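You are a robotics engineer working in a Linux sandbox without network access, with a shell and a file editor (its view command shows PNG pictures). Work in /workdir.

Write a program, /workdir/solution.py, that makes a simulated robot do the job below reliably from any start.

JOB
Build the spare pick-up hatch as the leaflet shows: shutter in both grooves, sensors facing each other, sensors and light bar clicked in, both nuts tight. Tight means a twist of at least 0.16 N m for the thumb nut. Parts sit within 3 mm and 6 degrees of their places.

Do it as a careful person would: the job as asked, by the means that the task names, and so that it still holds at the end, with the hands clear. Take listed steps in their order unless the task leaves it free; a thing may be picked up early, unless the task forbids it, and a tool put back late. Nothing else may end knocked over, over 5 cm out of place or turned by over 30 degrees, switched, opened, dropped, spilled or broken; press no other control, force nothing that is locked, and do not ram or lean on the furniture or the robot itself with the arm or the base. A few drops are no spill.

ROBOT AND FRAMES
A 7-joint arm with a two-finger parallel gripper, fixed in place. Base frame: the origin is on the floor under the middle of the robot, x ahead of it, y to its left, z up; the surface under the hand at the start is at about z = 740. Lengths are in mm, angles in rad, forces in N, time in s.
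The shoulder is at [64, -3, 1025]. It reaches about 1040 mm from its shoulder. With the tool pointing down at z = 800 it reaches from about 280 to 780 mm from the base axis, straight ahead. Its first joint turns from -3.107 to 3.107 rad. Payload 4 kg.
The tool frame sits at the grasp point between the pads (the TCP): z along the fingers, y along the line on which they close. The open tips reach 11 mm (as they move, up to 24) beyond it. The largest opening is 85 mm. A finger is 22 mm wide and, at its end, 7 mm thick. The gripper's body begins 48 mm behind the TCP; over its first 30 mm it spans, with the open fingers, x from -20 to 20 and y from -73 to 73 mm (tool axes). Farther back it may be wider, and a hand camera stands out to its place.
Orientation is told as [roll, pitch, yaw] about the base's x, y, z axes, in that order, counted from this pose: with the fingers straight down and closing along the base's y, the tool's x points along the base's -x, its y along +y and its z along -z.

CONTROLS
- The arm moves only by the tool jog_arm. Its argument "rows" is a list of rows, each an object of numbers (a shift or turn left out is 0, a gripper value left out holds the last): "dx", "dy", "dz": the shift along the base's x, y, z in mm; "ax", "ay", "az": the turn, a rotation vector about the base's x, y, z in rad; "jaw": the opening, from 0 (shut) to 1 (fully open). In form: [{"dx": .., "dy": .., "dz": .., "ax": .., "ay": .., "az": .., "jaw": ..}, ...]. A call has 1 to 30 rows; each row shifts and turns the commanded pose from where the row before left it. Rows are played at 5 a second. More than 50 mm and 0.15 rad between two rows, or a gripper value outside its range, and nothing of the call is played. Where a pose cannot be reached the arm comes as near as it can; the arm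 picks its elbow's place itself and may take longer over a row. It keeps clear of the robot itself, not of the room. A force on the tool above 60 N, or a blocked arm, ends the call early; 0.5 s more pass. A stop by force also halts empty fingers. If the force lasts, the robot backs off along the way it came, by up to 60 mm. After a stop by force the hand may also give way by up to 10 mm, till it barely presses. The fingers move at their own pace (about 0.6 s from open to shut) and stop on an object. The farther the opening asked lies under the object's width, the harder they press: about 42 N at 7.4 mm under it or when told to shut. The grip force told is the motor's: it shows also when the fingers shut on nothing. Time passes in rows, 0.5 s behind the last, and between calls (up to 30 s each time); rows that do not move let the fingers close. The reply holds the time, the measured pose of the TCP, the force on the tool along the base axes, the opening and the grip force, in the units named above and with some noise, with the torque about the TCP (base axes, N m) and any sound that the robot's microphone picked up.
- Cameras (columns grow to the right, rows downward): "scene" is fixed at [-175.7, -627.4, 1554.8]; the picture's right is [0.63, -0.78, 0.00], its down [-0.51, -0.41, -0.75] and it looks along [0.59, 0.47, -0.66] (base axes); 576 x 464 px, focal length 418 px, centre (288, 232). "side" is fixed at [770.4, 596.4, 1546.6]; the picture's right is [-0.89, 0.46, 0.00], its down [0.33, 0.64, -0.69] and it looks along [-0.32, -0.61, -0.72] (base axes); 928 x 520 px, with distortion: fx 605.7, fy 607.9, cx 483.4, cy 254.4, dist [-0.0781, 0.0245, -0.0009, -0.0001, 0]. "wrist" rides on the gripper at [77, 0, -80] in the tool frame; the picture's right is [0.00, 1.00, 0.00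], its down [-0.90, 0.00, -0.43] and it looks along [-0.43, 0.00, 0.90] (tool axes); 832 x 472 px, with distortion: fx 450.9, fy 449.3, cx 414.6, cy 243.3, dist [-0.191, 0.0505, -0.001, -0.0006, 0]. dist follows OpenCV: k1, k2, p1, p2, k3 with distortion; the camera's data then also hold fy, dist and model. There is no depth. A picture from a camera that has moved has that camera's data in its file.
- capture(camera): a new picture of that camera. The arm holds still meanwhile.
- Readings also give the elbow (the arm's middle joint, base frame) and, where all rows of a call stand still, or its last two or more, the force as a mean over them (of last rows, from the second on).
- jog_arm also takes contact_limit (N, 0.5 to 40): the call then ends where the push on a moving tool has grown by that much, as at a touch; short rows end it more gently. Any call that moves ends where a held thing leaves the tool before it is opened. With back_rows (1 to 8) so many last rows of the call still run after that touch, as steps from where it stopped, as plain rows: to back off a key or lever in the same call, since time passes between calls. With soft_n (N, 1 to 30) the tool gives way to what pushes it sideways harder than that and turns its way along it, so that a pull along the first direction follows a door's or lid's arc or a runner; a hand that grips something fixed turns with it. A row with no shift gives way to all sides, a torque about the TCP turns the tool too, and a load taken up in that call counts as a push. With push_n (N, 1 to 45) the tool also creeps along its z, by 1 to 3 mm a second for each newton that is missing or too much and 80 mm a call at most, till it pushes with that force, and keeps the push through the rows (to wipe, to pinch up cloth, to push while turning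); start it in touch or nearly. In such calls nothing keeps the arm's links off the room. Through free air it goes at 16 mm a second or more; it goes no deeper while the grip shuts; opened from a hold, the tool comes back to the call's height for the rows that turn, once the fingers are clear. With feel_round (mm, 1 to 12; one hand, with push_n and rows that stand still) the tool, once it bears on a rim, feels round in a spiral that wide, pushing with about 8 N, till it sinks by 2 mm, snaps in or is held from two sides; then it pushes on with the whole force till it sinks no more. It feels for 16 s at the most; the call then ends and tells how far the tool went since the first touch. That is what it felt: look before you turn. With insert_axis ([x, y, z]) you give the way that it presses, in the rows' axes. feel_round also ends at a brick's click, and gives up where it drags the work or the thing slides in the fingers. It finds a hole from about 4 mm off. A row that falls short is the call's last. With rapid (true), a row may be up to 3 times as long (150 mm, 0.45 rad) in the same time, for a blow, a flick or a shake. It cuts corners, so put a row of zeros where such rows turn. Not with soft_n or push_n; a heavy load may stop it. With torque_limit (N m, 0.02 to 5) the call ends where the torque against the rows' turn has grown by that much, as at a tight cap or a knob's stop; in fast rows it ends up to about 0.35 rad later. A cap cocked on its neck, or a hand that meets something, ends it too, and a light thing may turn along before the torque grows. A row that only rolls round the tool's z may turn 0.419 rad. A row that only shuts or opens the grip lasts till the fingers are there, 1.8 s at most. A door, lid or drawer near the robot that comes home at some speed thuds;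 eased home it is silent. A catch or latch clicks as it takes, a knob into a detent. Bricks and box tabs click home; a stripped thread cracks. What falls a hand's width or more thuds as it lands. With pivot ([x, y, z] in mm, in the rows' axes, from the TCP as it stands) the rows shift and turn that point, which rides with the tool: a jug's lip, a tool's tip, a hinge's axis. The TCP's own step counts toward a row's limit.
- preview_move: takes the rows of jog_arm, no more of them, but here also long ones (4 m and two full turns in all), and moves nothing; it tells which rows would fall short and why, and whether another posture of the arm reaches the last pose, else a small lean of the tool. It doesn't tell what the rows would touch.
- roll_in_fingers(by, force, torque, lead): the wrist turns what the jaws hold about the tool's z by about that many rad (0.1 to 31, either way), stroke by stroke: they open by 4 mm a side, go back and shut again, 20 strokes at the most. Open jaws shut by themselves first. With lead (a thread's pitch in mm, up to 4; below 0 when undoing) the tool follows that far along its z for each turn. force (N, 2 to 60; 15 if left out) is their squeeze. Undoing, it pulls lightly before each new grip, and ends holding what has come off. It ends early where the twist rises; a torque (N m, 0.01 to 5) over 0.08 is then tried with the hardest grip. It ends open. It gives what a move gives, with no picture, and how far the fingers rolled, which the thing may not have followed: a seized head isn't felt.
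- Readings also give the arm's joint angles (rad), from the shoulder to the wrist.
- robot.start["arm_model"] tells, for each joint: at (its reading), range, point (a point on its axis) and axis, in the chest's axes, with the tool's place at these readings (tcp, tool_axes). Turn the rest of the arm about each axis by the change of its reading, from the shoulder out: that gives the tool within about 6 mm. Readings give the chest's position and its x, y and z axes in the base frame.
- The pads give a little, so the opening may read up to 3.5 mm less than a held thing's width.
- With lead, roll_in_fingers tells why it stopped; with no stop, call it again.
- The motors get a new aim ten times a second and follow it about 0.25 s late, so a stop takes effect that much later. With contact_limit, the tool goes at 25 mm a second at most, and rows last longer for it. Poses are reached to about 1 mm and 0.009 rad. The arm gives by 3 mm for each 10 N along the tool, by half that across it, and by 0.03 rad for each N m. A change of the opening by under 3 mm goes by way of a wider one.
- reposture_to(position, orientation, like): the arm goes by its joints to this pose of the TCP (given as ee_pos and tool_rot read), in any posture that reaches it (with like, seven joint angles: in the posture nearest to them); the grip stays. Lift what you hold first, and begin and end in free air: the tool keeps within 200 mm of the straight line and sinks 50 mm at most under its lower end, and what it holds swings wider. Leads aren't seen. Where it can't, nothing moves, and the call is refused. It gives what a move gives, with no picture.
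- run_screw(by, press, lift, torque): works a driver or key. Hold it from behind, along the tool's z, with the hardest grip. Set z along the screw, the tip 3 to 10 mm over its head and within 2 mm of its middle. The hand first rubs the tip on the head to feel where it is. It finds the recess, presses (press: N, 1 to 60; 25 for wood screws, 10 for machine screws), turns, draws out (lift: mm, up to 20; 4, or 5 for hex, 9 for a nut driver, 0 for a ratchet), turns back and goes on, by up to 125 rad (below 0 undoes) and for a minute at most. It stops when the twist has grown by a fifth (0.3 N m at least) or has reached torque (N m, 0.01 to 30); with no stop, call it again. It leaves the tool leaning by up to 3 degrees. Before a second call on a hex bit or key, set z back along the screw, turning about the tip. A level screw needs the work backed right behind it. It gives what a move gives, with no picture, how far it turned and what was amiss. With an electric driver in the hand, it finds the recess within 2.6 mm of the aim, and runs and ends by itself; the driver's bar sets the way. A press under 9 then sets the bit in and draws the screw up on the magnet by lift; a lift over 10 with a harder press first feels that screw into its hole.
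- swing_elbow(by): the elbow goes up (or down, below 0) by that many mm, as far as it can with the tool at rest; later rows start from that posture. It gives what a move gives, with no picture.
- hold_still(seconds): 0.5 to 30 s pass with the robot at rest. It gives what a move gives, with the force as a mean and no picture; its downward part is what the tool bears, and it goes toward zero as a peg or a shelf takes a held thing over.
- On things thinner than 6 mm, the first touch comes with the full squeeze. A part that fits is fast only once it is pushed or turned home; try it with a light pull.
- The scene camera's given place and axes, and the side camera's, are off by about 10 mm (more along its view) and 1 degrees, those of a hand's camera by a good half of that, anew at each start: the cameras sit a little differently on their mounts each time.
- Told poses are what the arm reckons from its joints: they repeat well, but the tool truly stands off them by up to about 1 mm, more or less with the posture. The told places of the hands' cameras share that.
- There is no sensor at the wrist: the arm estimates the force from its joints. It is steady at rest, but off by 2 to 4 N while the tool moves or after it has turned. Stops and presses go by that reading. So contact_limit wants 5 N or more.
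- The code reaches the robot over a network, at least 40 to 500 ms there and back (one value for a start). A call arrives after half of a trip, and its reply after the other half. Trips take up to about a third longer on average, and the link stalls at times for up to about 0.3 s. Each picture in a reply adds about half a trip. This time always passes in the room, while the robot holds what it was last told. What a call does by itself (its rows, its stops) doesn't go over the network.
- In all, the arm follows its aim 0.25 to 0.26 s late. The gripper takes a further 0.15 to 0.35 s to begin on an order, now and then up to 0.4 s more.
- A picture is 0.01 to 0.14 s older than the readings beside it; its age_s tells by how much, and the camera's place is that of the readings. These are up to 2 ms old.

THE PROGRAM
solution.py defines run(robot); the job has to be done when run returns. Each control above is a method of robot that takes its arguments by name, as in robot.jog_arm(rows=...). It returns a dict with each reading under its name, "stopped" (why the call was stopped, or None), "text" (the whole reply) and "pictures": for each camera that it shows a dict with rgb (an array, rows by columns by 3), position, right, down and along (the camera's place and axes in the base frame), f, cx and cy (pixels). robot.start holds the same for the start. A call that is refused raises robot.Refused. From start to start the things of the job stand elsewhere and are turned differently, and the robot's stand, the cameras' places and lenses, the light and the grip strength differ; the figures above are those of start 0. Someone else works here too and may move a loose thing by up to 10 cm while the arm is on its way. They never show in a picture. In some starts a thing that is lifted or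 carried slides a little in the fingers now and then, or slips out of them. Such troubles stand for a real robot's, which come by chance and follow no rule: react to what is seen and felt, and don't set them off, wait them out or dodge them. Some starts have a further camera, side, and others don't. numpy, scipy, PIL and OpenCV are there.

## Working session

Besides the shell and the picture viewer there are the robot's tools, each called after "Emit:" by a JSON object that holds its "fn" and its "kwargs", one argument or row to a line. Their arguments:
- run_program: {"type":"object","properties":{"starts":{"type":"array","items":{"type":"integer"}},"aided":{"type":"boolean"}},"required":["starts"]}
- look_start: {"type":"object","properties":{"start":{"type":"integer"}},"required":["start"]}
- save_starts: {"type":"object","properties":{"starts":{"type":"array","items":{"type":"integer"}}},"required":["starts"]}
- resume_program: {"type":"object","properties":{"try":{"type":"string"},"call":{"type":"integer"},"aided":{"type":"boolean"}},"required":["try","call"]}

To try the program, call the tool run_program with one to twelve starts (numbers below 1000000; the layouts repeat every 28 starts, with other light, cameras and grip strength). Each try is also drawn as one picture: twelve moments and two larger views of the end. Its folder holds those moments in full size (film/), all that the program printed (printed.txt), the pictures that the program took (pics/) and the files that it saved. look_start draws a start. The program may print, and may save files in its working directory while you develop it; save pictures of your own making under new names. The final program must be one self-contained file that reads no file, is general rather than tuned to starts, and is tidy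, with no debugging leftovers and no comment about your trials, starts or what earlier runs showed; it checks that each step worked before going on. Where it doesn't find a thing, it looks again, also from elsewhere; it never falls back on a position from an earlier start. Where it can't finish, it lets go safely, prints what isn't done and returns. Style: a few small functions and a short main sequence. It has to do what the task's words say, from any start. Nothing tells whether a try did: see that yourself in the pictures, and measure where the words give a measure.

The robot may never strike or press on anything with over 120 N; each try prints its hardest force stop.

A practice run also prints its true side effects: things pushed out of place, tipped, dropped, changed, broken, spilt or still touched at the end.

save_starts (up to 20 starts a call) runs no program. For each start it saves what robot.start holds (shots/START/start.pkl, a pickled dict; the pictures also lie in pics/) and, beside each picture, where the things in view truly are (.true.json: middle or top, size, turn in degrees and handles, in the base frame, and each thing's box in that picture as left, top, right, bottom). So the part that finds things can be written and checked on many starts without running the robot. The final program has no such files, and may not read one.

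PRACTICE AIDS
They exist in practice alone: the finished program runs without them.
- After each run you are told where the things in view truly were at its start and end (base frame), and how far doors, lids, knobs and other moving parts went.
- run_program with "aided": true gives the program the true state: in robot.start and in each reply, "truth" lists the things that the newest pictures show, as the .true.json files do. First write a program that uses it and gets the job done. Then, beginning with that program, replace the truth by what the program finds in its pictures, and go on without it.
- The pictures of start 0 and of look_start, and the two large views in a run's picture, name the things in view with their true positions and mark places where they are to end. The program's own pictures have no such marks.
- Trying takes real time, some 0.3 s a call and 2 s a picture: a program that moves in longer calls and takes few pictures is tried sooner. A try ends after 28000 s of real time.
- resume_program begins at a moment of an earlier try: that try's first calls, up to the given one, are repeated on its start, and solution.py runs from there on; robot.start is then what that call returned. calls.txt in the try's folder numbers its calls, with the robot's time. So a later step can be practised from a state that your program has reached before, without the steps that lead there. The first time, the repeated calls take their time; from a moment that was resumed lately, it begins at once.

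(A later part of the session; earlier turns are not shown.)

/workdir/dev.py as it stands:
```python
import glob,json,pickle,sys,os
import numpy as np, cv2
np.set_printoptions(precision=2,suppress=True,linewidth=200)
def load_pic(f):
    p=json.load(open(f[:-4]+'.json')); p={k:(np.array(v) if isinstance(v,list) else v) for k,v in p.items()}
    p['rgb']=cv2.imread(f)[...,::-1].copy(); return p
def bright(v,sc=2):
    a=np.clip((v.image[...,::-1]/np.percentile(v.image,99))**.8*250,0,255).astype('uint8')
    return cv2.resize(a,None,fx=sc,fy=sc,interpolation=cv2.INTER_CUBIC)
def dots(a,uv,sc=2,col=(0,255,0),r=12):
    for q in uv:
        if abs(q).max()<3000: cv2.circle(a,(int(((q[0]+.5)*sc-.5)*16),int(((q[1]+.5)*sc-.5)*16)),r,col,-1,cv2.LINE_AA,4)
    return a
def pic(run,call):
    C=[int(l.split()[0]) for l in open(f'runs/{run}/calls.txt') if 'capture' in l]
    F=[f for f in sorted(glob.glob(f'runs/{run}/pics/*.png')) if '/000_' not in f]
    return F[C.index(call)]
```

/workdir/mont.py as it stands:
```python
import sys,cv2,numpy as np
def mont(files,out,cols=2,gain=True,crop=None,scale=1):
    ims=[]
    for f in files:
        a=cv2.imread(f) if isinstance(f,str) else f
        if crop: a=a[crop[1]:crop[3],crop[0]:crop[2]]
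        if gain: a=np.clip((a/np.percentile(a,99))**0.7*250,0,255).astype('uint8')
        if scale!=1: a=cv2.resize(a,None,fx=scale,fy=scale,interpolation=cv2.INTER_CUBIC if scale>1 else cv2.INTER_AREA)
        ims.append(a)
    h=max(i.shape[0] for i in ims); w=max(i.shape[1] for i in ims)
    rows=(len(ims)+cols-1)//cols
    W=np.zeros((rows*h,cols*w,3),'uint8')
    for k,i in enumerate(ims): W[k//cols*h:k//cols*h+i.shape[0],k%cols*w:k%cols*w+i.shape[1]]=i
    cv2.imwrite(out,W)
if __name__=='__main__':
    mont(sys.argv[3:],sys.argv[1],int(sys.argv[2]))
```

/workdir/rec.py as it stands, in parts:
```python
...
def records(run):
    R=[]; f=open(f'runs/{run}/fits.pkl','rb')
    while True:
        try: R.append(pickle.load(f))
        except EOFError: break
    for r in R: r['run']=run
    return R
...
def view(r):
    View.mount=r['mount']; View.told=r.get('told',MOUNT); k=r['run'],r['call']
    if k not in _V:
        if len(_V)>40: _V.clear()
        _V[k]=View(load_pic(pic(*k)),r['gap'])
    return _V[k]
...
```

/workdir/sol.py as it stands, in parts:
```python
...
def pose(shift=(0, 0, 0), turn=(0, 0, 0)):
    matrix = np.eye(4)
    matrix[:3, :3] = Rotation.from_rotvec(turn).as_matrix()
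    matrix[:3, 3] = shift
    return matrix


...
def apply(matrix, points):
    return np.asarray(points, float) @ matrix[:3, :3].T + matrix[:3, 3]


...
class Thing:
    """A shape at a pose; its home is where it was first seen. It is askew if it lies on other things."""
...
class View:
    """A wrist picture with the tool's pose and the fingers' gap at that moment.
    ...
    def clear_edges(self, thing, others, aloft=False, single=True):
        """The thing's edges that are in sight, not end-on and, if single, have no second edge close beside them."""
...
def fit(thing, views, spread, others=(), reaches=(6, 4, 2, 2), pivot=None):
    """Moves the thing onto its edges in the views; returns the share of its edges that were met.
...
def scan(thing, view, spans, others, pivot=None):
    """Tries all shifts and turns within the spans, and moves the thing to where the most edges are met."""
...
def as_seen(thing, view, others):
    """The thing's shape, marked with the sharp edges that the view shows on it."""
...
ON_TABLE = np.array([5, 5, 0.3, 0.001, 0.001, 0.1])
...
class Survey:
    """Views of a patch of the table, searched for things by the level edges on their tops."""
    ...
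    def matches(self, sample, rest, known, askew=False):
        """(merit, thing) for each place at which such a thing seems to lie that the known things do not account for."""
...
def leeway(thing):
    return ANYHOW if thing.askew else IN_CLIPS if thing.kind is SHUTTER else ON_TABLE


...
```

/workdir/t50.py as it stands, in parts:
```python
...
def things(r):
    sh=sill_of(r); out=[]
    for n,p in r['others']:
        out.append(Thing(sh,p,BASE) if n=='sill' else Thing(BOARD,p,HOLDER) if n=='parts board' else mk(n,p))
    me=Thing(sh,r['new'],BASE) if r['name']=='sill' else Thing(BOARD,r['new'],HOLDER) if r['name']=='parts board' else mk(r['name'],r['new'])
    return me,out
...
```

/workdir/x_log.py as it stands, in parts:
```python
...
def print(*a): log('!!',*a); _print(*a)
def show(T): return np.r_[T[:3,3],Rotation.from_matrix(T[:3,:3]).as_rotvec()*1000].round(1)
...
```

```bash
cd /workdir && head -60 runs/040_start423/log.txt | cut -c1-260; cat pm.py; ls runs/040_start423 runs/040_start423/film; ls runs/040_start423/pics | head -40
```

```text
things [('sill', 378, 299, -11), ('leaflet', 781, 415, -50), ('head bar', 551, 162, 46), ('door guide', 302, 627, -134), ('door guide', 228, 676, -114), ('parts board', 279, 674, -34), ('shutter', 300, 705, -33), ('bay grid', 644, -29, 90), ('light bar', 606, 
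== bay grid [ 644.1  -28.7  740.4    0.1   -0.1 1572.8] call 21 t 27.2
  take w 56.0 80.0 tool [ 0.   0.  25.5] axis [ 0.  0. -1.] wrist [587.03   0.89  -1.52]
  #26 fit bay grid 0.89 [ 0.2 -2.6  0.2 -0.1 -0.3 23.1] true-est [-0.5  1.7  0.6] tilt 0
  #30 memo 0.00 1273 [ 0.1 -0.1 -1.1] true-est [-64.5   0.8   0.9] tilt 0
  #33 hold [ 0.  -0.1 -0.1] true-est [25.5  0.3  8.8] tilt 149
  #33 fit sill 0.70 [-0.1  0.4  0.3  0.1 -0.5 -1. ] true-est [-1.7  0.2 -0.2] tilt 0
  #35 hold [ 0.  -0.1 -0.9] true-est [28.2  0.  -0.9] tilt 170
  #35 fit sill 0.62 [-0.  -0.3  0.3  0.3 -0.8 -0.2] true-est [-1.7 -0.2 -0.2] tilt 0
  #38 hold [ 0.   6.6 -0.4] true-est [27.9 -0.4  0.5] tilt 179
  lower to -3: 6.7 [-0.  -0.8  6.5 -0.5  2.1  4.6] F [-0.3, -1.5, -0.1]
   #39 jog_ 3 {'push_n': 9, 'feel_round': 3, 'insert_axis': [0, 0, -1]} 108.1 [375.1, 293.5, 776.7] F [-1.3, -3.1, 8.4] T [0.35, 0.14, -0.24] gap 55.9 26.3 the tool went since the first touch: [1.9, 10.5, -1.3]
  #41 hold [ 0.   6.5 -0.5] true-est [27.2  0.3 -0.3] tilt 180
  lower to -3: 5.2 [  0.2 -11.8   5.   -3.5  -4.3  -3.9] F [-1.0, 2.0, -1.3]
  #43 hold [ 0.   6.3 -1.8] true-est [27.  -0.5 -1. ] tilt 180
  #43 fit sill 0.46 [ 0.1  0.3  0.3 -0.1 -0.4 -0.1] true-est [-1.9  0.1 -0.2] tilt 0
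  #45 hold [ 0.   6.4 -1.5] true-est [27.6  0.  -0.6] tilt 180
  #45 fit sill 0.58 [-0.2 -0.2  0.3  0.1 -0.9  1.6] true-est [-1.6 -0.2 -0.2] tilt 0
  #48 hold [ 0.   6.4 -1.6] true-est [27.9 -0.1 -0.8] tilt 180
  lower to -3: 6.3 [-1.2 -0.2  6.3 -0.2  0.1  3.7] F [-0.9, 0.9, -0.5]
   #49 jog_ 3 {'push_n': 9, 'feel_round': 3, 'insert_axis': [0, 0, -1]} 128.5 [372.5, 293.5, 776.3] F [-3.7, -0.1, 7.0] T [0.1, -0.11, 0.1] gap 55.9 25.7 the tool went since the first touch: [-2.0, 11.0, -1.5]
  #51 hold [ 0.   6.6 -1.8] true-est [27.1 -0.7 -0.4] tilt 180
  lower to -3: 4.8 [  2.1 -11.1   4.7  -0.3   2.7   3.8] F [2.0, 0.6, -1.6]
  #53 hold [ 0.   6.6 -2.4] true-est [28.   0.1 -0.1] tilt 180
  #53 fit sill 0.60 [-0.7  1.   0.2 -0.1 -0.2  0. ] true-est [-1.   0.8 -0.3] tilt 0
  #55 hold [ 0.   6.7 -2.9] true-est [27.2 -0.3 -0.4] tilt 180
  #55 fit sill 0.56 [ 0.5 -0.1  0.2  0.1  0.1  0.4] true-est [-1.5  0.7 -0.3] tilt 0
  #58 hold [ 0.   6.6 -3.6] true-est [27.1 -0.1 -0.8] tilt 180
  lower to -3: 6.6 [ 0.9 -0.1  6.4 -1.   3.6 -4.4] F [1.0, -0.1, -0.7]
   #59 jog_ 3 {'push_n': 9, 'feel_round': 3, 'insert_axis': [0, 0, -1]} 148.6 [370.9, 294.0, 776.1] F [-0.7, -1.9, 7.1] T [0.19, 0.14, -0.17] gap 55.9 25.8 the tool went since the first touch: [-0.9, 11.1, -1.8]
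  #61 hold [ 0.   6.7 -3.7] true-est [28.1 -0.5 -0.6] tilt 179
  lower to -3: 4.9 [  3.9 -10.5   4.6  -3.7   6.1  -2.3] F [-0.2, 0.0, 1.8]
!! bay grid: it does not go into its place
found again bay grid call 81 [ 647.6  -57.1  739.5    0.1   -0.1 1584.3] up [0. 0. 1.] askew False [([646.0, -57.0, 746.0], 180, [740.0, 752.0])]
== bay grid [ 647.6  -57.1  739.5    0.1   -0.1 1584.3] call 81 t 206.2
  take w 56.0 80.0 tool [ 0.   0.  25.5] axis [ 0.  0. -1.] wrist [592.41   0.91  -1.46]
  #85 fit bay grid 0.75 [ 2.5 -0.7 -0.2 -0.   0.3  7.4] true-est [ 2.4  2.2 -0.7] tilt 180
  #89 memo 0.00 2859 [-0.   0.1 -0. ] true-est [ 2.6  1.2 -0.3] tilt 180
  #92 hold [-0.  -0.1 -0.3] true-est [ 1.9  0.3 -0.3] tilt 180
  #92 fit sill 0.71 [ 0.6  0.   0.1  0.2 -0.1 -0.4] true-est [-2.   0.7 -0.4] tilt 0
  #94 hold [-0.1 -0.1 -0.1] true-est [ 1.3  0.1 -0.4] tilt 180
  #94 fit sill 0.75 [-0.3 -0.   0.2  0.3 -0.6 -0.8] true-est [-1.7  0.7 -0.3] tilt 0
  #97 hold [-0.1 -0.3 -1.4] true-est [ 1.5  0.2 -1.3] tilt 179
  lower to -3: 4.4 [-0.9 -0.9  3.9 -2.   9.   4.7] F [0.9, 0.1, -2.4]
   #98 jog_ 3 {'push_n': 9, 'feel_round': 3, 'insert_axis': [0, 0, -1]} 270.3 [370.1, 283.1, 778.3] F [9.4, -13.4, 5.0] T [0.15, -0.2, -0.66] gap 55.9 25.5 the tool went since the first touch: [-4.1, -0.6, -3.9]
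  #100 hold [-0.2 -0.1 -1.2] true-est [ 2.1  0.5 -1. ] tilt 179
  lower to -3: 0.8 [ 3.4  0.5  0.1  2.8 11.1 18.6] F [-0.7, -0.3, 1.0]
  #103 fit sill 0.68 [-0.2  0.1  0.  -0.4  0.8  4.3] true-est [-1.7  0.8 -0.5] tilt 0
  #103 fit bay grid 0.64 [-1.6  0.8 -0.1 -0.1  2.3  5.7] true-est [-2.9  0.2 -0.5] tilt 180
  seated [    1.6   -18.8    12.5     3.7     0.1 -3135.9]
== cup rail [ 758.1   36.9  740.2    0.1    0.  2643.2] call 103 t 275.5
  take w 16.0 40.0 tool [ 0.   0.  28.6] axis [ 0.  0. -1.] wrist [701.14   1.29   2.59]
  #107 fit cup rail 0.96 [ 0.4  0.3 -0.   0.   0.  -4. ] true-est [ 1.5 -0.7  0.7] tilt 0
  #111 memo 0.00 390 [0.2 0.  0.1] true-est [ 1.1  0.4 -0.3] tilt 0
  #116 hold [-0.   0.  -0.2] true-est [-0.3  2.2  0.2] tilt 0
  #116 fit sill 0.59 [ 0.2  0.1  0.2  0.1 -0.1  0.4] true-est [ 0.8  1.8 -0.3] tilt 0
  #118 hold [-0.   0.1 -0.2] true-est [-0.4  1.6  0.9] tilt 0
  #118 fit sill 0.58 [-0.1  0.2  0.2  0.9  0.5  1.7] true-est [ 0.9  1.7 -0.3] tilt 0
  #121 hold [-0.   0.1 -0.2] true-est [-0.  2. -0.] tilt 0
  lower to -3: 0.7 [-0.3 -0.2  0.6  1.7  1.6  1.7] F [-0.4, -1.2, 0.8]
from dev import *
from mont import mont
fs=[]
for a in sys.argv[1:]:
    r,c=a.split(':'); fs+=[pic(r,int(k)) for k in c.split(',')]
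mont(fs,'v/a.png',2)
runs/040_start423:
all.txt
calls.txt
film
film.png
fits.pkl
log.txt
pics
printed.txt
solution.py

runs/040_start423/film:
00_0s.png
01_73s.png
02_96s.png
03_157s.png
04_233s.png
05_307s.png
06_433s.png
07_546s.png
08_761s.png
09_1086s.png
10_1205s.png
11_1378s.png
000_scene.json
000_scene.png
000_side.json
000_side.png
000_wrist.json
000_wrist.png
006_wrist.json
006_wrist.png
008_wrist.json
008_wrist.png
010_wrist.json
010_wrist.png
013_wrist.json
013_wrist.png
015_wrist.json
015_wrist.png
017_wrist.json
017_wrist.png
020_wrist.json
020_wrist.png
022_wrist.json
022_wrist.png
024_wrist.json
024_wrist.png
032_wrist.json
032_wrist.png
037_wrist.json
037_wrist.png
041_wrist.json
041_wrist.png
044_wrist.json
044_wrist.png
048_wrist.json
048_wrist.png
052_wrist.json
052_wrist.png
054_wrist.json
054_wrist.png
056_wrist.json
056_wrist.png
```

```bash
cd /workdir && python pm.py 040_start423:26,30,33,35 && sed -n 25,48p runs/040_start423/calls.txt | cut -c1-220; sed -n 14,26p runs/040_start423/all.txt
```

```text
25 76.6 s jog_arm
26 76.8 s capture
27 78.1 s jog_arm
28 80.1 s jog_arm
29 82.3 s jog_arm
30 82.4 s capture
31 84.0 s jog_arm
32 89.0 s jog_arm
33 89.1 s capture
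34 91.7 s jog_arm
35 91.9 s capture
36 93.0 s jog_arm
37 95.7 s jog_arm
38 95.8 s capture
39 108.1 s jog_arm
40 109.6 s jog_arm
41 109.8 s capture
42 110.8 s jog_arm
43 110.9 s capture
44 112.5 s jog_arm
45 112.7 s capture
46 113.9 s jog_arm
47 115.7 s jog_arm
48 115.8 s capture
23 jog_ 30 66.2 [348.1, 426.4, 1076.9] F [-1.2, 2.5, 0.1] gap 79.9 0.0 J [0.829, 0.431, 0.044, 1.246, -0.312, 1.415, 0.581]
24 jog_ 30 72.8 [641.1, -6.5, 1077.4] F [-3.1, 3.8, 1.2] gap 79.9 0.0 J [0.248, 0.731, 0.735, 0.787, -0.483, 1.742, -1.21]
25 jog_ 15 76.6 [642.4, -27.9, 825.7] F [-3.0, 2.8, -0.3] gap 79.9 0.1 J [0.302, 0.934, 0.71, 1.295, -0.613, 1.133, -1.11]
27 jog_ 2 78.1 [645.4, -28.2, 790.7] F [-1.5, 2.3, 0.7] gap 80.4 0.1 J [0.283, 0.983, 0.675, 1.307, -0.637, 1.07, -1.068]
28 jog_ 7 80.1 [645.8, -28.2, 765.1] F [-0.6, -0.6, -1.8] gap 79.9 0.0 J [0.276, 1.019, 0.656, 1.316, -0.656, 1.023, -1.056]
29 jog_ 2 82.3 [645.7, -28.1, 765.6] F [-0.2, -0.6, -0.9] gap 55.9 25.5 J [0.274, 1.018, 0.654, 1.318, -0.656, 1.025, -1.056]
31 jog_ 4 84.0 [645.6, -27.8, 800.9] F [-1.8, 0.4, -1.8] gap 55.9 25.5 J [0.284, 0.967, 0.677, 1.3, -0.621, 1.086, -1.08]
32 jog_ 21 89.0 [373.7, 282.3, 817.2] F [-2.1, 1.7, 1.0] gap 55.9 25.5 J [1.0, 0.599, 0.386, 1.92, -0.335, 0.686, -0.602]
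34 jog_ 8 91.7 [373.1, 282.2, 788.4] F [-2.2, 0.6, 1.9] gap 55.9 26.3 J [0.976, 0.656, 0.347, 1.939, -0.367, 0.607, -0.571]
36 jog_ 1 93.0 [373.2, 282.2, 788.3] F [-2.3, 1.4, 2.5] gap 55.9 25.4 J [0.976, 0.656, 0.349, 1.941, -0.367, 0.606, -0.572]
37 jog_ 10 95.7 [373.2, 282.9, 778.3] F [-0.3, -1.5, -0.1] gap 55.9 25.6 J [0.96, 0.677, 0.33, 1.941, -0.379, 0.583, -0.559]
39 jog_ 3 108.1 [375.1, 293.5, 776.7] F [-1.3, -3.1, 8.4] gap 55.9 26.3 J [0.963, 0.691, 0.323, 1.913, -0.379, 0.599, -0.581]
40 jog_ 6 109.6 [374.8, 293.5, 776.7] F [-1.0, 2.0, -1.3] gap 55.9 25.7 J [0.963, 0.691, 0.323, 1.913, -0.379, 0.6, -0.583]
```

View /workdir/v/a.png

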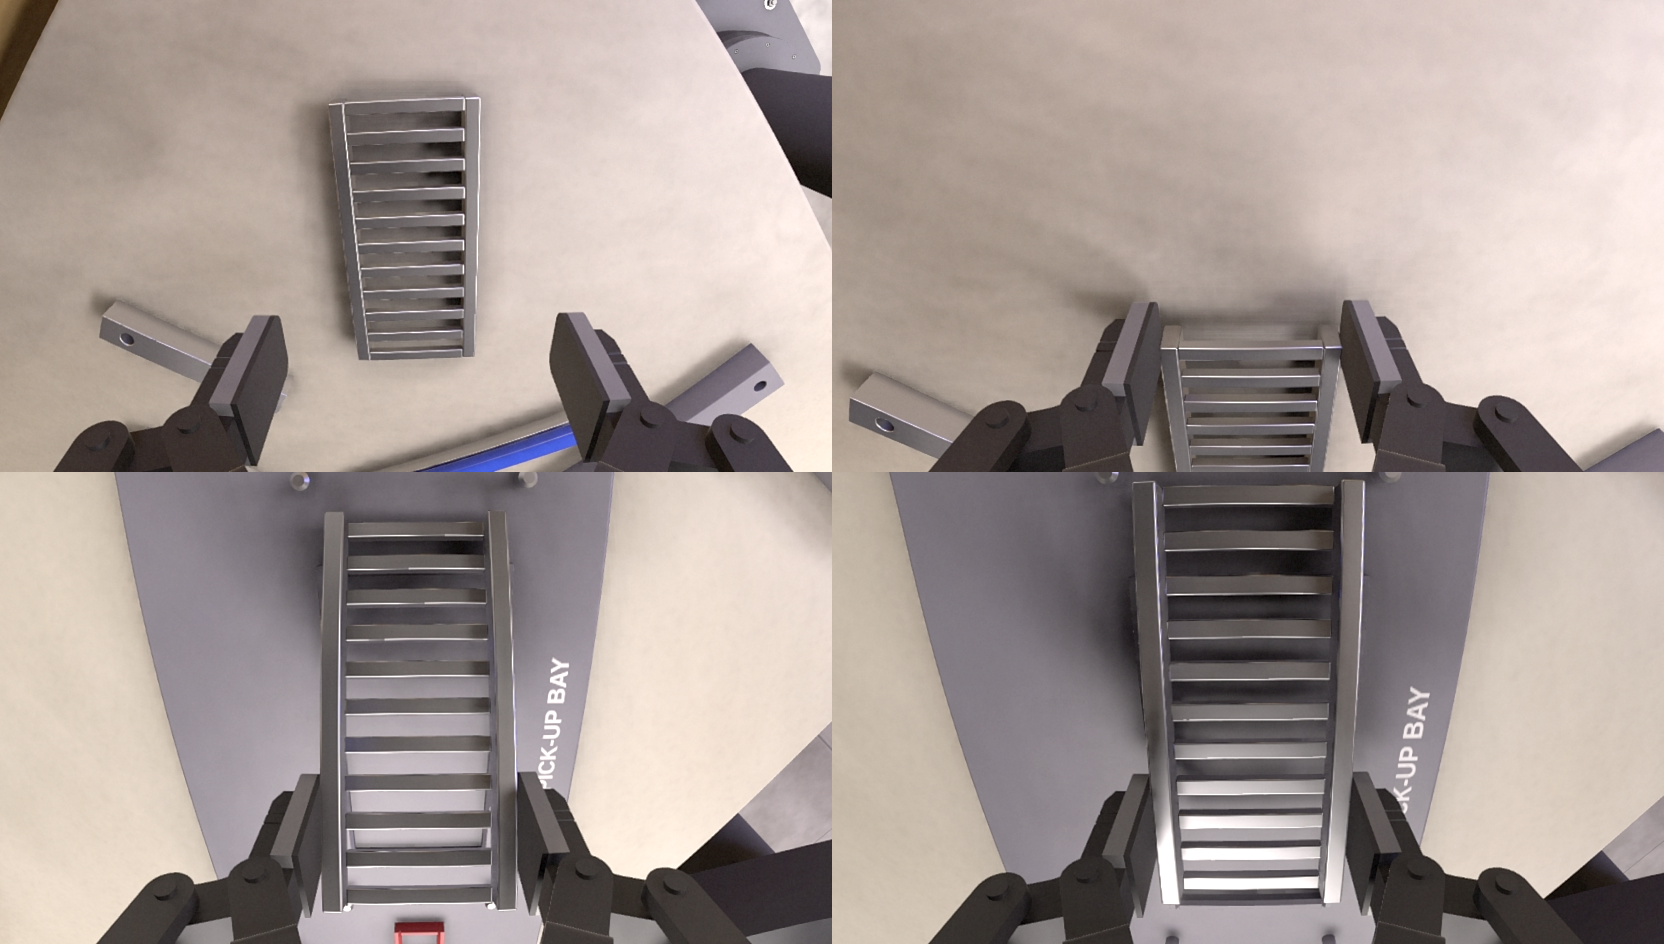

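```bash
cd /workdir && cat rec.py dev.py t50.py; ls runs/*/fits.pkl | awk -F/ '{print $2}' | tr '\n' ' '; nproc
```

```text
from dev import *
from sol import *
import sol
K={k.name:k for k in PARTS+[BASE,PAPER]}
def records(run):
    R=[]; f=open(f'runs/{run}/fits.pkl','rb')
    while True:
        try: R.append(pickle.load(f))
        except EOFError: break
    for r in R: r['run']=run
    return R
def mk(n,p): return Thing(K[n].shape if n in K else BOARD,p,K.get(n))
_V={}
def view(r):
    View.mount=r['mount']; View.told=r.get('told',MOUNT); k=r['run'],r['call']
    if k not in _V:
        if len(_V)>40: _V.clear()
        _V[k]=View(load_pic(pic(*k)),r['gap'])
    return _V[k]
def others(r): return [mk(n,p) for n,p in r['others']]
def show(T): return np.r_[T[:3,3],Rotation.from_matrix(T[:3,:3]).as_rotvec()*1000].round(1)
def holds(run):
    S=[]; R=records(run)
    for i,r in enumerate(R):
        if r['held']:
            if not S or not np.array_equal(S[-1][-1]['grip'],r['grip']) or (not R[i-1]['held'] and R[i-1]['name']==r['name']): S.append([])
            S[-1].append(r)
    return S
def draw(r,at,sc=2,aloft=None):
    v=view(r); a=bright(v,sc); t=mk(r['name'],at)
    return dots(a,v.trace(at,v.clear_edges(t,others(r),r['held']))[0],sc,r=8*sc)
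import glob,json,pickle,sys,os
import numpy as np, cv2
np.set_printoptions(precision=2,suppress=True,linewidth=200)
def load_pic(f):
    p=json.load(open(f[:-4]+'.json')); p={k:(np.array(v) if isinstance(v,list) else v) for k,v in p.items()}
    p['rgb']=cv2.imread(f)[...,::-1].copy(); return p
def bright(v,sc=2):
    a=np.clip((v.image[...,::-1]/np.percentile(v.image,99))**.8*250,0,255).astype('uint8')
    return cv2.resize(a,None,fx=sc,fy=sc,interpolation=cv2.INTER_CUBIC)
def dots(a,uv,sc=2,col=(0,255,0),r=12):
    for q in uv:
        if abs(q).max()<3000: cv2.circle(a,(int(((q[0]+.5)*sc-.5)*16),int(((q[1]+.5)*sc-.5)*16)),r,col,-1,cv2.LINE_AA,4)
    return a
def pic(run,call):
    C=[int(l.split()[0]) for l in open(f'runs/{run}/calls.txt') if 'capture' in l]
    F=[f for f in sorted(glob.glob(f'runs/{run}/pics/*.png')) if '/000_' not in f]
    return F[C.index(call)]
from rec import *
from mont import mont
def sill_of(r):
    sh=SILL
    for n,at in r['seated']:
        k=K[n]; seats=[s for ss in k.seats for s in ss]
        seat=min(seats,key=lambda s:norm(s-at)); sh=sh.joined(k.shape,seat,at)
    return sh
def things(r):
    sh=sill_of(r); out=[]
    for n,p in r['others']:
        out.append(Thing(sh,p,BASE) if n=='sill' else Thing(BOARD,p,HOLDER) if n=='parts board' else mk(n,p))
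    me=Thing(sh,r['new'],BASE) if r['name']=='sill' else Thing(BOARD,r['new'],HOLDER) if r['name']=='parts board' else mk(r['name'],r['new'])
    return me,out
def drawn(r,sc=2):
    v=view(r); me,ot=things(r); a=bright(v,sc); e=v.clear_edges(me,ot); m=Match(v,me.pose,e,2); h=m.hits(me.pose); px=v.trace(me.pose,e)[0]
    dots(a,px[h>.5],sc,(0,255,0),24); dots(a,px[h<=.5],sc,(0,0,255),24); return a
if __name__=='__main__':
    fs=[]
    for a in sys.argv[1:]:
        run,c,n=a.split(':'); r=[r for r in records(run) if r['call']==int(c) and r['name'].startswith(n) and r['what']=='refit'][0]
        print(a,r['support']); f=f'v/b{len(fs)}.png'; cv2.imwrite(f,cv2.resize(drawn(r),None,fx=.5,fy=.5,interpolation=cv2.INTER_AREA)); fs.append(f)
    mont(fs,'v/a.png',2)
014_start0 014_start13 014_start16 014_start5 015_start0 015_start13 015_start16 015_start5 016_start1 016_start12 016_start24 016_start3 022_start1 022_start12 022_start24 022_start7 024_start24 025_start1 025_start12 025_start17 025_start24 026_start1 026_start12 026_start2 026_start9 027_start32 027_start34 027_start36 027_start42 027_start43 027_start46 027_start47 027_start48 028_start33 028_start41 028_start50 028_start55 029_start0 029_start10 029_start11 029_start16 029_start21 029_start25 029_start36 029_start47 030_start56 030_start66 030_start67 030_start72 030_start77 030_start79 030_start81 030_start82 031_start109 031_start61 031_start68 031_start69 031_start73 031_start78 031_start80 031_start83 032_start106 032_start137 032_start29 032_start30 032_start31 032_start37 032_start49 032_start51 032_start54 032_start64 032_start75 032_start89 034_start300 034_start308 040_start305 040_start306 040_start308 040_start423 2
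```

```bash
cd /workdir && cat > t54.py <<'E'
from t50 import *
import sys
out=[]
runs=[d.split('/')[1] for d in sorted(glob.glob('runs/*/fits.pkl')) if d.split('/')[1][:3] in sys.argv[1].split(',')]
for run in runs:
    for r in records(run):
        if r['what']!='memo': continue
        try: v=view(r)
        except Exception as e: continue
        me,ot=things(r); me.pose=r['old']
        s=fit(me,[v],(1,0.1,0.2,0.001,0.002,0.001),ot,(4,2),r['pinch'])
        n=len(v.clear_edges(me,ot,True))
        off=None
        if r['truth']:
            mid=apply(me.pose,(me.shape.low+me.shape.high)/2); off=v.tool[:3,:3].T@(r['truth'][0]['centre']-mid)
        out.append((r['name'],round(s,2),n,run,r['call'],off,me.upright))
pickle.dump(out,open(f't54_{sys.argv[2]}.pkl','wb'))
E
(python t54.py 029,030,031 a &  python t54.py 032,034,040 b; wait); python - <<'E'
import pickle,numpy as np
np.set_printoptions(precision=1,suppress=True)
o=pickle.load(open('/workdir/t54_a.pkl','rb'))+pickle.load(open('/workdir/t54_b.pkl','rb'))
for k in sorted({x[0] for x in o}):
    a=sorted([x for x in o if x[0]==k],key=lambda x:x[1]); s=np.array([x[1] for x in a])
    print(k,len(a),np.percentile(s,[0,5,25,50,100])*100)
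    for x in a[:5]: print('    ',x[1:])
    for x in a[5:]:
        if x[5] is not None and np.abs(x[5]).max()>7: print('   far',x[1:])
E
```

```text
bay grid 43 [27.  56.7 76.  81.  93. ]
     (np.float64(0.27), 956, '040_start423', 30, array([-64.5,   0.8,   0.9]), True)
     (np.float64(0.45), 905, '034_start308', 68, array([ 3.6,  0.6, -2.5]), True)
     (np.float64(0.56), 956, '040_start423', 89, array([ 2.6,  1.2, -0.3]), True)
     (np.float64(0.63), 529, '030_start81', 72, array([-1.5, -0.6,  3.2]), True)
     (np.float64(0.68), 862, '032_start37', 29, array([1.2, 1.6, 0.6]), True)
cup rail 102 [23.  57.1 73.2 80.  93. ]
     (np.float64(0.23), 117, '030_start81', 191, array([-2.5, -1.3,  2.4]), False)
     (np.float64(0.5), 151, '032_start137', 49, array([-0.6, -0.2, -0.7]), True)
     (np.float64(0.51), 204, '034_start308', 90, array([ 3.9, -0. , -2.8]), True)
     (np.float64(0.53), 180, '034_start308', 108, array([ 2.7,  0.2, -2.5]), True)
     (np.float64(0.56), 166, '031_start68', 169, array([-0.7,  1. , -0.1]), True)
door guide 73 [ 9.  54.8 76.  80.  97. ]
     (np.float64(0.09), 190, '030_start66', 309, array([  0.5, -25.2,  -4.4]), True)
     (np.float64(0.16), 57, '034_start308', 281, array([ 3.1,  0.2, -2.6]), True)
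     (np.float64(0.4), 263, '031_start73', 194, array([-1. , -0.6,  0.4]), True)
     (np.float64(0.53), 127, '034_start308', 306, array([ 2.5, -1.1, -2.7]), True)
     (np.float64(0.56), 126, '034_start308', 360, array([ 2.5,  0. , -3. ]), True)
head bar 39 [17.  21.7 44.5 53.  78. ]
     (np.float64(0.17), 213, '031_start109', 201, array([ 1.2, -1.1,  2.7]), True)
     (np.float64(0.19), 207, '031_start109', 225, array([ 0.8, -1.1,  2. ]), True)
     (np.float64(0.22), 205, '031_start109', 297, array([ 1.4, -0.7,  1.6]), True)
     (np.float64(0.32), 205, '030_start77', 207, array([ 0.1, -0.1,  0. ]), True)
     (np.float64(0.32), 252, '031_start80', 285, array([1.1, 3. , 0.6]), True)
light bar 30 [ 9.  13.8 51.5 65.5 93. ]
     (np.float64(0.09), 131, '031_start69', 260, array([ 0.6,  0.2, -1.3]), True)
     (np.float64(0.12), 8, '032_start49', 316, array([ 0.7, -0.5, -0.1]), True)
     (np.float64(0.16), 10, '030_start67', 278, array([ 0.3, -0.9, -1.6]), True)
     (np.float64(0.2), 9, '032_start75', 272, array([-0.2,  0.5, -0.8]), True)
     (np.float64(0.32), 12, '032_start89', 302, array([-1.1,  1.3, -0.9]), True)
receiver 33 [ 43.   55.2  78.   87.  100. ]
     (np.float64(0.43), 105, '034_start308', 160, array([ 1.3,  0.5, -2.5]), True)
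     (np.float64(0.54), 205, '032_start106', 112, array([-1.5, -0.4,  0.8]), True)
     (np.float64(0.56), 102, '032_start37', 125, array([2.2, 1.5, 0.1]), True)
     (np.float64(0.63), 110, '030_start72', 109, array([-1.6, -1.1,  0.3]), True)
     (np.float64(0.7), 104, '031_start109', 118, array([1.5, 1. , 2.6]), True)
sender 54 [ 34.   38.6  58.2  83.  100. ]
     (np.float64(0.34), 203, '032_start54', 358, array([-1. ,  1.3,  0.5]), False)
     (np.float64(0.34), 129, '034_start308', 127, array([ 5.3, -0.2, -3.6]), True)
     (np.float64(0.38), 124, '030_start66', 134, array([ 1.2,  0.5, -1.3]), False)
     (np.float64(0.39), 207, '032_start29', 150, array([ 0.9, -0.5,  0.1]), True)
     (np.float64(0.41), 205, '032_start137', 86, array([ 0.6, -0.6, -0. ]), True)
shutter 32 [35.  60.  86.8 93.  99. ]
     (np.float64(0.35), 55, '032_start51', 337, array([ 0.5, -1.2,  0. ]), True)
     (np.float64(0.55), 83, '030_start67', 186, array([-1.3, -1.8, -1. ]), True)
     (np.float64(0.64), 84, '040_start306', 262, array([-1.2,  0.5,  0.1]), True)
     (np.float64(0.7), 96, '031_start73', 214, array([1.4, 1.6, 0.6]), True)
     (np.float64(0.76), 79, '031_start83', 165, array([-0.6, -0.5, -0.3]), True)
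thumb nut 62 [ 22.   60.1  67.3  76.5 100. ]
     (np.float64(0.22), 72, '034_start308', 441, array([ 3.2, -1.6, -2.5]), True)
     (np.float64(0.29), 76, '034_start308', 461, array([ 2.6, -0.1, -2.7]), True)
     (np.float64(0.6), 72, '030_start79', 249, array([-0.4,  0.4, -0.2]), True)
     (np.float64(0.6), 72, '032_start106', 237, array([ 0.2, -2.1,  0.1]), True)
     (np.float64(0.61), 76, '030_start79', 269, array([ 0.4,  0.7, -0.2]), True)
```

```bash
cd /workdir && cat > t55.py <<'E'
from t50 import *
import sys
def track2(gripped, hold, view, others, pinch):
    slide, swivel = np.array([[0, 0, 9, 0, 0, 0], [2, 0, 9, 0, 0.12, 0]])
    bite, guesses = 2 * apply(inv(pinch), gripped.shape.skin)[:, 2].max(), []
    far = [(0.22, gripped.pose @ pose(-drop * pinch[:3, 2]), swivel) for drop in np.arange(14, bite, 12)]
    for doubt, start, spans in [(0, hold, 0 * slide), (0.1, gripped.pose, slide), (0.2, gripped.pose, swivel), *far]:
        seen = Thing(gripped.shape, view.tool @ start)
        scan(seen, view, spans, others, pinch)
        support = fit(seen, [view], spans / 9 + (0.1, 0.1, 0.3, 0.001, 0.002, 0.001), others, (2, 2), pinch)
        guesses.append((support - doubt, support, inv(view.tool) @ seen.pose))
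    return max(guesses, key=lambda guess: guess[0])
out=[]
runs=[d.split('/')[1] for d in sorted(glob.glob('runs/*/fits.pkl')) if d.split('/')[1][:3] in sys.argv[1].split(',')]
for run in runs:
    g=None
    for r in records(run):
        if r['what']=='memo':
            v=view(r); me,ot=things(r); hold=inv(v.tool)@me.pose; g=Thing(as_seen(me,v,ot),hold)
        elif r['what']=='check' and g is not None:
            v=view(r); me,ot=things(r)
            _,s,h=track2(g,g.pose,v,ot,r['pinch'])
            out.append((r['name'],round(float(s),2),len(g.shape.edges),run,r['call'],show(inv(g.pose@r['pinch'])@h@r['pinch'])[[0,2,4]],r['truth'] and r['truth'][0].get('tilt')))
            g=None
pickle.dump(out,open(f't55_{sys.argv[2]}.pkl','wb'))
E
time (python t55.py 030,031 a &  python t55.py 032,040 b; wait); python - <<'E'
import pickle,numpy as np
np.set_printoptions(precision=1,suppress=True)
o=pickle.load(open('/workdir/t55_a.pkl','rb'))+pickle.load(open('/workdir/t55_b.pkl','rb'))
for k in sorted({x[0] for x in o}):
    a=sorted([x for x in o if x[0]==k],key=lambda x:x[1]); s=np.array([x[1] for x in a])
    print(k,len(a),np.percentile(s,[0,5,25,50,100])*100)
    for x in a[:4]: print('    ',*x[1:])
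    for x in a[4:]:
        if abs(x[5][2])>40: print('   swivel',*x[1:])
E
```

```text
bay grid 32 [30.  68.1 77.  83.  92. ]
     0.3 1273 040_start423 33 [ 0.  -0.1 -0.1] 149
     0.67 2859 040_start423 92 [-0.  -0.1 -0.3] 180
     0.69 2616 030_start72 33 [-0.  -0.1  0.2] 0
     0.73 2748 030_start77 53 [-0.   0.1 -0.6] 0
cup rail 63 [56.  64.1 73.5 78.  91. ]
     0.56 519 032_start106 51 [ 0.   0.  -0.1] 0
     0.6 476 031_start61 53 [ 0.  -0.1  0. ] 1
     0.63 396 032_start29 135 [-0.   0.  -0.1] 0
     0.64 339 031_start73 93 [-0. -0.  0.] 0
door guide 58 [73.  77.7 83.  87.  97. ]
     0.73 307 031_start80 229 [-0.  -1.8  0.6] 0
     0.75 452 030_start66 400 [ 0.  -0.1  0.6] 0
     0.76 351 030_start56 129 [ 0.  -0.   0.1] 0
     0.78 301 031_start80 249 [ 0.  -0.   0.1] 0
head bar 32 [61.  69.2 77.  82.5 94. ]
     0.61 1019 032_start31 234 [ 0.  -0.3 -0. ] 0
     0.67 1248 031_start69 207 [-0.  -0.1  0.1] 1
     0.71 1132 032_start54 520 [ 0.  -0.1 -0.6] 0
     0.73 1051 031_start80 301 [ 0.   0.1 -0.2] 0
light bar 26 [53.  53.8 64.  70.  91. ]
     0.53 611 031_start80 381 [0. 0. 0.] 1
     0.53 794 032_start31 298 [-0.  -0.1  0.2] 0
     0.56 720 032_start75 276 [-0.   0.1 -0. ] 0
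     0.58 905 040_start306 371 [ 0.   0.1 -0.2] 0
receiver 30 [69.  72.2 79.2 85.  98. ]
     0.69 152 031_start78 107 [ 0.   0.  -0.1] 0
     0.7 177 032_start49 169 [ 0.  -0.   0.2] 0
     0.75 218 030_start72 113 [ 0.  -3.2  0.1] 1
     0.75 195 031_start80 206 [-0. -0.  0.] 0
sender 30 [66.  72.4 84.  89.  94. ]
     0.66 169 030_start66 224 [ 0.  -2.3 -0.1] 0
     0.71 275 030_start72 87 [-0.  0. -0.] 0
     0.74 184 031_start78 84 [-0.  -2.3  0.1] 0
     0.74 192 032_start106 88 [ 0.  -0.   0.4] 0
shutter 29 [47.  48.4 57.  66.  91. ]
     0.47 441 030_start82 206 [-0.   0.1 -0.1] 0
     0.48 475 040_start305 217 [ 0.   0.  -0.1] 1
     0.49 447 032_start137 217 [ 0. -0.  0.] 0
     0.53 447 032_start31 213 [ 0.  -0.   0.1] 0
thumb nut 52 [78.  82.1 86.8 89.  96. ]
     0.78 233 030_start56 245 [-0.  0.  0.] 0
     0.78 208 032_start51 434 [-0.  -0.  -0.1] 1
     0.81 226 032_start89 285 [0.  0.  0.1] 1
     0.83 206 032_start51 412 [-0.  0.  0.] 1
real	0m52.062s
user	1m39.942s
sys	0m2.151s
```

```bash
cd /workdir && sed -n 62,84p runs/040_start423/calls.txt | tr '\n' ';'; echo; grep -n "found again\|^!!\|^==" runs/040_start423/log.txt | cut -c1-200 | sed -n 1,60p; cat t52.py | head -40
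```

```text
62 151.4 s jog_arm;63 156.6 s jog_arm;64 158.8 s jog_arm;65 163.7 s jog_arm;66 165.1 s jog_arm;67 167.0 s jog_arm;68 168.4 s jog_arm;69 175.3 s jog_arm;70 180.1 s jog_arm;71 180.2 s capture;72 182.4 s jog_arm;73 182.5 s capture;74 185.1 s jog_arm;75 185.2 s capture;76 201.8 s jog_arm;77 201.9 s capture;78 203.9 s jog_arm;79 204.0 s capture;80 206.2 s jog_arm;81 206.3 s capture;82 220.8 s jog_arm;83 227.8 s jog_arm;84 233.2 s jog_arm;
2:== bay grid [ 644.1  -28.7  740.4    0.1   -0.1 1572.8] call 21 t 27.2
33:!! bay grid: it does not go into its place
34:found again bay grid call 81 [ 647.6  -57.1  739.5    0.1   -0.1 1584.3] up [0. 0. 1.] askew False [([646.0, -57.0, 746.0], 180, [740.0, 752.0])]
35:== bay grid [ 647.6  -57.1  739.5    0.1   -0.1 1584.3] call 81 t 206.2
51:== cup rail [ 758.1   36.9  740.2    0.1    0.  2643.2] call 103 t 275.5
64:== cup rail [ 774.3  133.2  740.1    0.1    0.  2636.1] call 124 t 319.4
77:== sender [ 167.3  401.3  740.    -0.     0.  1810.6] call 143 t 357.4
91:== receiver [  -8.1  505.5  740.1   -0.     0.  2832.8] call 168 t 402.9
105:== door guide [  301.7   627.3   752.1    -0.     -0.2 -2345.6] call 193 t 447.2
120:== door guide [  227.5   676.1   752.1     0.2    -0.3 -1986.2] call 215 t 492.7
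135:== shutter [ 300.5  704.8  752.    16.3   -5.4 -584.2] call 236 t 536.2
159:!! shutter: it does not go into its place
160:found again shutter call 307 [ 293.1  691.1  752.    38.8  -12.7 -642.9] up [0. 0. 1.] askew False [([289.0, 690.0, 828.0], 2, [752.0, 904.0])]
161:== shutter [ 293.1  691.1  752.    38.8  -12.7 -642.9] call 307 t 671.4
166:!! shutter: stopped in row 1: the held thing left the tool; the commanded pose is now the measured one
167:found again shutter call 331 [ 296.3  696.6  752.3    0.     0.4 2494.2] up [0. 0. 1.] askew False [([292.0, 695.0, 828.0], 3, [752.0, 904.0])]
168:== shutter [ 296.3  696.6  752.3    0.     0.4 2494.2] call 331 t 728.3
171:!! shutter: it is not where it was seen
172:found again shutter call 348 [ 296.2  696.7  752.3    0.1    0.5 2494.3] up [0. 0. 1.] askew False [([292.0, 695.0, 828.0], 3, [752.0, 904.0])]
173:== shutter [ 296.2  696.7  752.3    0.1    0.5 2494.3] call 348 t 794.4
188:== head bar [551.2 161.8 740.    0.1  -0.2 800.6] call 372 t 864.6
191:!! head bar: it is not where it was seen
192:found again head bar call 389 [529.3 181.  740.    0.   -0.1 819.9] up [0. 0. 1.] askew False [([528.0, 181.0, 751.0], 0, [740.0, 763.0])]
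193:== head bar [529.3 181.  740.    0.   -0.1 819.9] call 389 t 924.2
197:!! head bar: the fingers met something
198:found again head bar call 402 [529.2 181.3 739.9   0.1  -0.2 819.8] up [0. 0. 1.] askew False [([528.0, 181.0, 751.0], 0, [740.0, 763.0])]
199:== head bar [529.2 181.3 739.9   0.1  -0.2 819.8] call 402 t 982.4
203:!! head bar: the fingers met something
204:found again head bar call 415 [529.2 181.  740.    0.2  -0.5 820.4] up [0. 0. 1.] askew False [([528.0, 181.0, 751.0], 0, [740.0, 763.0])]
205:== head bar [529.2 181.  740.    0.2  -0.5 820.4] call 415 t 1014.0
209:!! head bar: the fingers met something
210:found again head bar call 428 [529.2 181.1 740.    0.2  -0.7 820.2] up [0. 0. 1.] askew False [([528.0, 181.0, 751.0], 0, [740.0, 763.0])]
211:== head bar [529.2 181.1 740.    0.2  -0.7 820.2] call 428 t 1043.8
215:!! head bar: the fingers met something
216:found again head bar call 445 [529.3 181.2 740.    0.2  -0.7 819.3] up [0. 0. 1.] askew False [([528.0, 181.0, 751.0], 0, [740.0, 763.0])]
217:== head bar [529.3 181.2 740.    0.2  -0.7 819.3] call 445 t 1091.5
221:!! head bar: the fingers met something
222:found again head bar call 462 [529.2 181.1 740.    0.3  -0.8 817.2] up [0. 0. 1.] askew False [([528.0, 181.0, 751.0], 0, [740.0, 763.0])]
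223:== head bar [529.2 181.1 740.    0.3  -0.8 817.2] call 462 t 1139.1
227:!! head bar: the fingers met something
228:found again head bar call 475 [529.1 181.  740.    0.4  -1.  817.8] up [0. 0. 1.] askew False [([528.0, 181.0, 751.0], 0, [740.0, 763.0])]
229:== head bar [529.1 181.  740.    0.4  -1.  817.8] call 475 t 1169.1
233:!! head bar: the fingers met something
234:found again head bar call 492 [529.4 181.1 740.    0.4  -1.2 817.8] up [0. 0. 1.] askew False [([528.0, 181.0, 751.0], 0, [740.0, 763.0])]
235:== head bar [529.4 181.1 740.    0.4  -1.2 817.8] call 492 t 1217.2
239:!! head bar: the fingers missed it
240:found again head bar call 511 [529.1 180.9 739.9   0.4  -1.3 799.9] up [0. 0. 1.] askew False [([528.0, 181.0, 751.0], 0, [740.0, 763.0])]
241:== head bar [529.1 180.9 739.9   0.4  -1.3 799.9] call 511 t 1272.8
245:!! head bar: the fingers missed it
246:found again head bar call 530 [528.8 180.7 739.8   0.5  -1.5 777.8] up [0. 0. 1.] askew False [([528.0, 181.0, 751.0], 0, [740.0, 763.0])]
247:== head bar [528.8 180.7 739.8   0.5  -1.5 777.8] call 530 t 1328.7
251:!! head bar: the fingers met something
252:found again head bar call 544 [528.9 180.6 739.8   0.5  -1.5 777.1] up [0. 0. 1.] askew False [([528.0, 181.0, 751.0], 0, [740.0, 763.0])]
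253:== head bar [528.9 180.6 739.8   0.5  -1.5 777.1] call 544 t 1359.1
257:!! head bar: the fingers met something
258:!! Stopped: the head bar could not be put in its place. Not built in: head bar, thumb nut, thumb nut, light bar
from t50 import *
run='033_start306'
View.mount,sp,table=pickle.load(open(f'cal_{run}.pkl','rb'))
sh=SILL
for n,i in (('bay grid',0),('cup rail',0),('cup rail',1)):
    seat=K[n].seats[i][0]; sh=sh.joined(K[n].shape,seat,seat)
sill=Thing(sh,sp,BASE); fs=[]
for cs,c,gap in (((99,101,103),107,46),((117,119,121),125,34),((135,137,139),143,46)):
    views=[View(load_pic(pic(run,k)),85.3) for k in cs]
    spot=apply(sp,(-120,10,0))[:2]
    t=Survey(views,table,spot-200,spot+200,[sill]).find(K['sender'].sample(),[sill],True)
    print(cs,t and (show(t.pose),t.askew,t.footing[:3,2]))
    v=View(load_pic(pic(run,c)),gap)
    for name,sp_ in (('table',ON_TABLE),('anyhow',ANYHOW),('half',ANYHOW*(1,1,.4,.6,.6,1))):
        w=copy(t); b=Bench.__new__(Bench); b.things=[sill,w]
        s=b.refit(w,v,sp_,(14,14,0,0,0,.12),.03); print('  ',name,round(s,2),show(w.pose), step_between(t.pose,w.pose))
        if name!='half':
            a=bright(v,3); dots(a,v.trace(w.pose,v.clear_edges(w,[sill]))[0],3,r=24); p=np.int32(v.pixels(w.skin).mean(axis=0)*3)
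            f=f'v/b{len(fs)}.png'; cv2.imwrite(f,a[max(p[1]-200,0):p[1]+200,p[0]-200:p[0]+200]); fs.append(f)
mont(fs,'v/a.png',2)
```

```bash
cd /workdir && cat > t56.py <<'E'
from t50 import *
run='040_start423'
R=records(run)
def known_at(call):
    r=[r for r in R if r['call']>=call][0]; view(r); me,ot=things(r); return me,ot
for calls,c in (((77,79,81),85),((385,387,389),393),((398,400,402),405)):
    me,ot=known_at(c); print(me.kind.name,calls)
    try: views=[View(load_pic(pic(run,k)),85.3) for k in calls]
    except ValueError as e: print(e); continue
    spot=me.pose[:2,3]; S=Survey(views,740,spot-200,spot+200,ot)
    for i,face in enumerate(me.shape.faces):
        for m,t in list(S.matches(me,inv(face),ot))[:1]: print('  face',i,round(m,3),round(S.support(t,ON_TABLE,ot),2),show(t.pose))
    for o in ot:
        if o.kind.seats:
            rest=[x for x in ot+[me] if x is not o]; w=copy(o)
            n=sum(len(v.clear_edges(o,rest)) for v in views)
            print('    ',o.kind.name,n,round(float(S.support(w,leeway(w),rest)),2),show(inv(o.pose)@w.pose))
E
python t56.py; grep -n capture runs/040_start423/calls.txt | awk -F'[: ]' '$2>370&&$2<410{printf "%s ",$2}'
```

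```text
bay grid (77, 79, 81)
  face 0 0.228 0.82 [ 648.1  -56.8  739.3    0.1   -0.1 1593.1]
  face 4 0.103 0.61 [  674.1   -55.4   767.9 -1201.6 -1221.2  1221.3]
  face 5 0.202 0.82 [ 645.4  -56.9  751.9 2147.8 2292.7   -0.1]
     head bar 334 0.4 [-0.5  2.9 -0.  -0.  -0.  15.1]
     door guide 0 0.0 [-0.  0.  0.  0.  0. -0.]
     door guide 0 0.0 [ 0. -0.  0. -0. -0.  0.]
     shutter 0 0.0 [ 0.  0.  0. -0.  0. -0.]
     light bar 171 0.0 [ 0.1 -0.6 -0.   0.   0.  -4. ]
     cup rail 459 0.85 [ 0.1 -0.5 -0.   0.  -0.  -2.1]
     cup rail 230 0.84 [ 0.2 -0.3  0.   0.   0.  -8.5]
     sender 0 0.0 [ 0. -0.  0.  0.  0.  0.]
     receiver 0 0.0 [ 0. -0.  0.  0.  0. -0.]
     thumb nut 0 0.0 [0. 0. 0. 0. 0. 0.]
     thumb nut 0 0.0 [ 0.  0.  0. -0.  0.  0.]
head bar (385, 387, 389)
  face 0 0.448 0.98 [529.2 181.  739.9   0.1  -0.2 819.9]
  face 1 0.221 0.76 [  540.8   172.5   753.2   756.5 -1736.5 -1736. ]
  face 4 0.225 0.76 [  540.8   172.5   753.1 -1473.8  -643.    642.6]
     light bar 395 0.0 [ 0.6  0.6 -0.  -0.   0.   2. ]
     thumb nut 0 0.0 [0. 0. 0. 0. 0. 0.]
     thumb nut 0 0.0 [ 0.  0.  0. -0.  0.  0.]
head bar (398, 400, 402)
  face 0 0.314 0.96 [529.2 181.3 740.    0.   -0.  819.9]
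  face 5 0.173 0.75 [ 529.8  180.3  762.6 2877.  1261.5   -0.3]
     light bar 481 0.0 [ 0.  -0.5  0.   0.   0.  12.7]
     thumb nut 0 0.0 [0. 0. 0. 0. 0. 0.]
     thumb nut 0 0.0 [ 0.  0.  0. -0.  0.  0.]
372 375 379 381 383 385 387 389 392 398 400 402 405 
```

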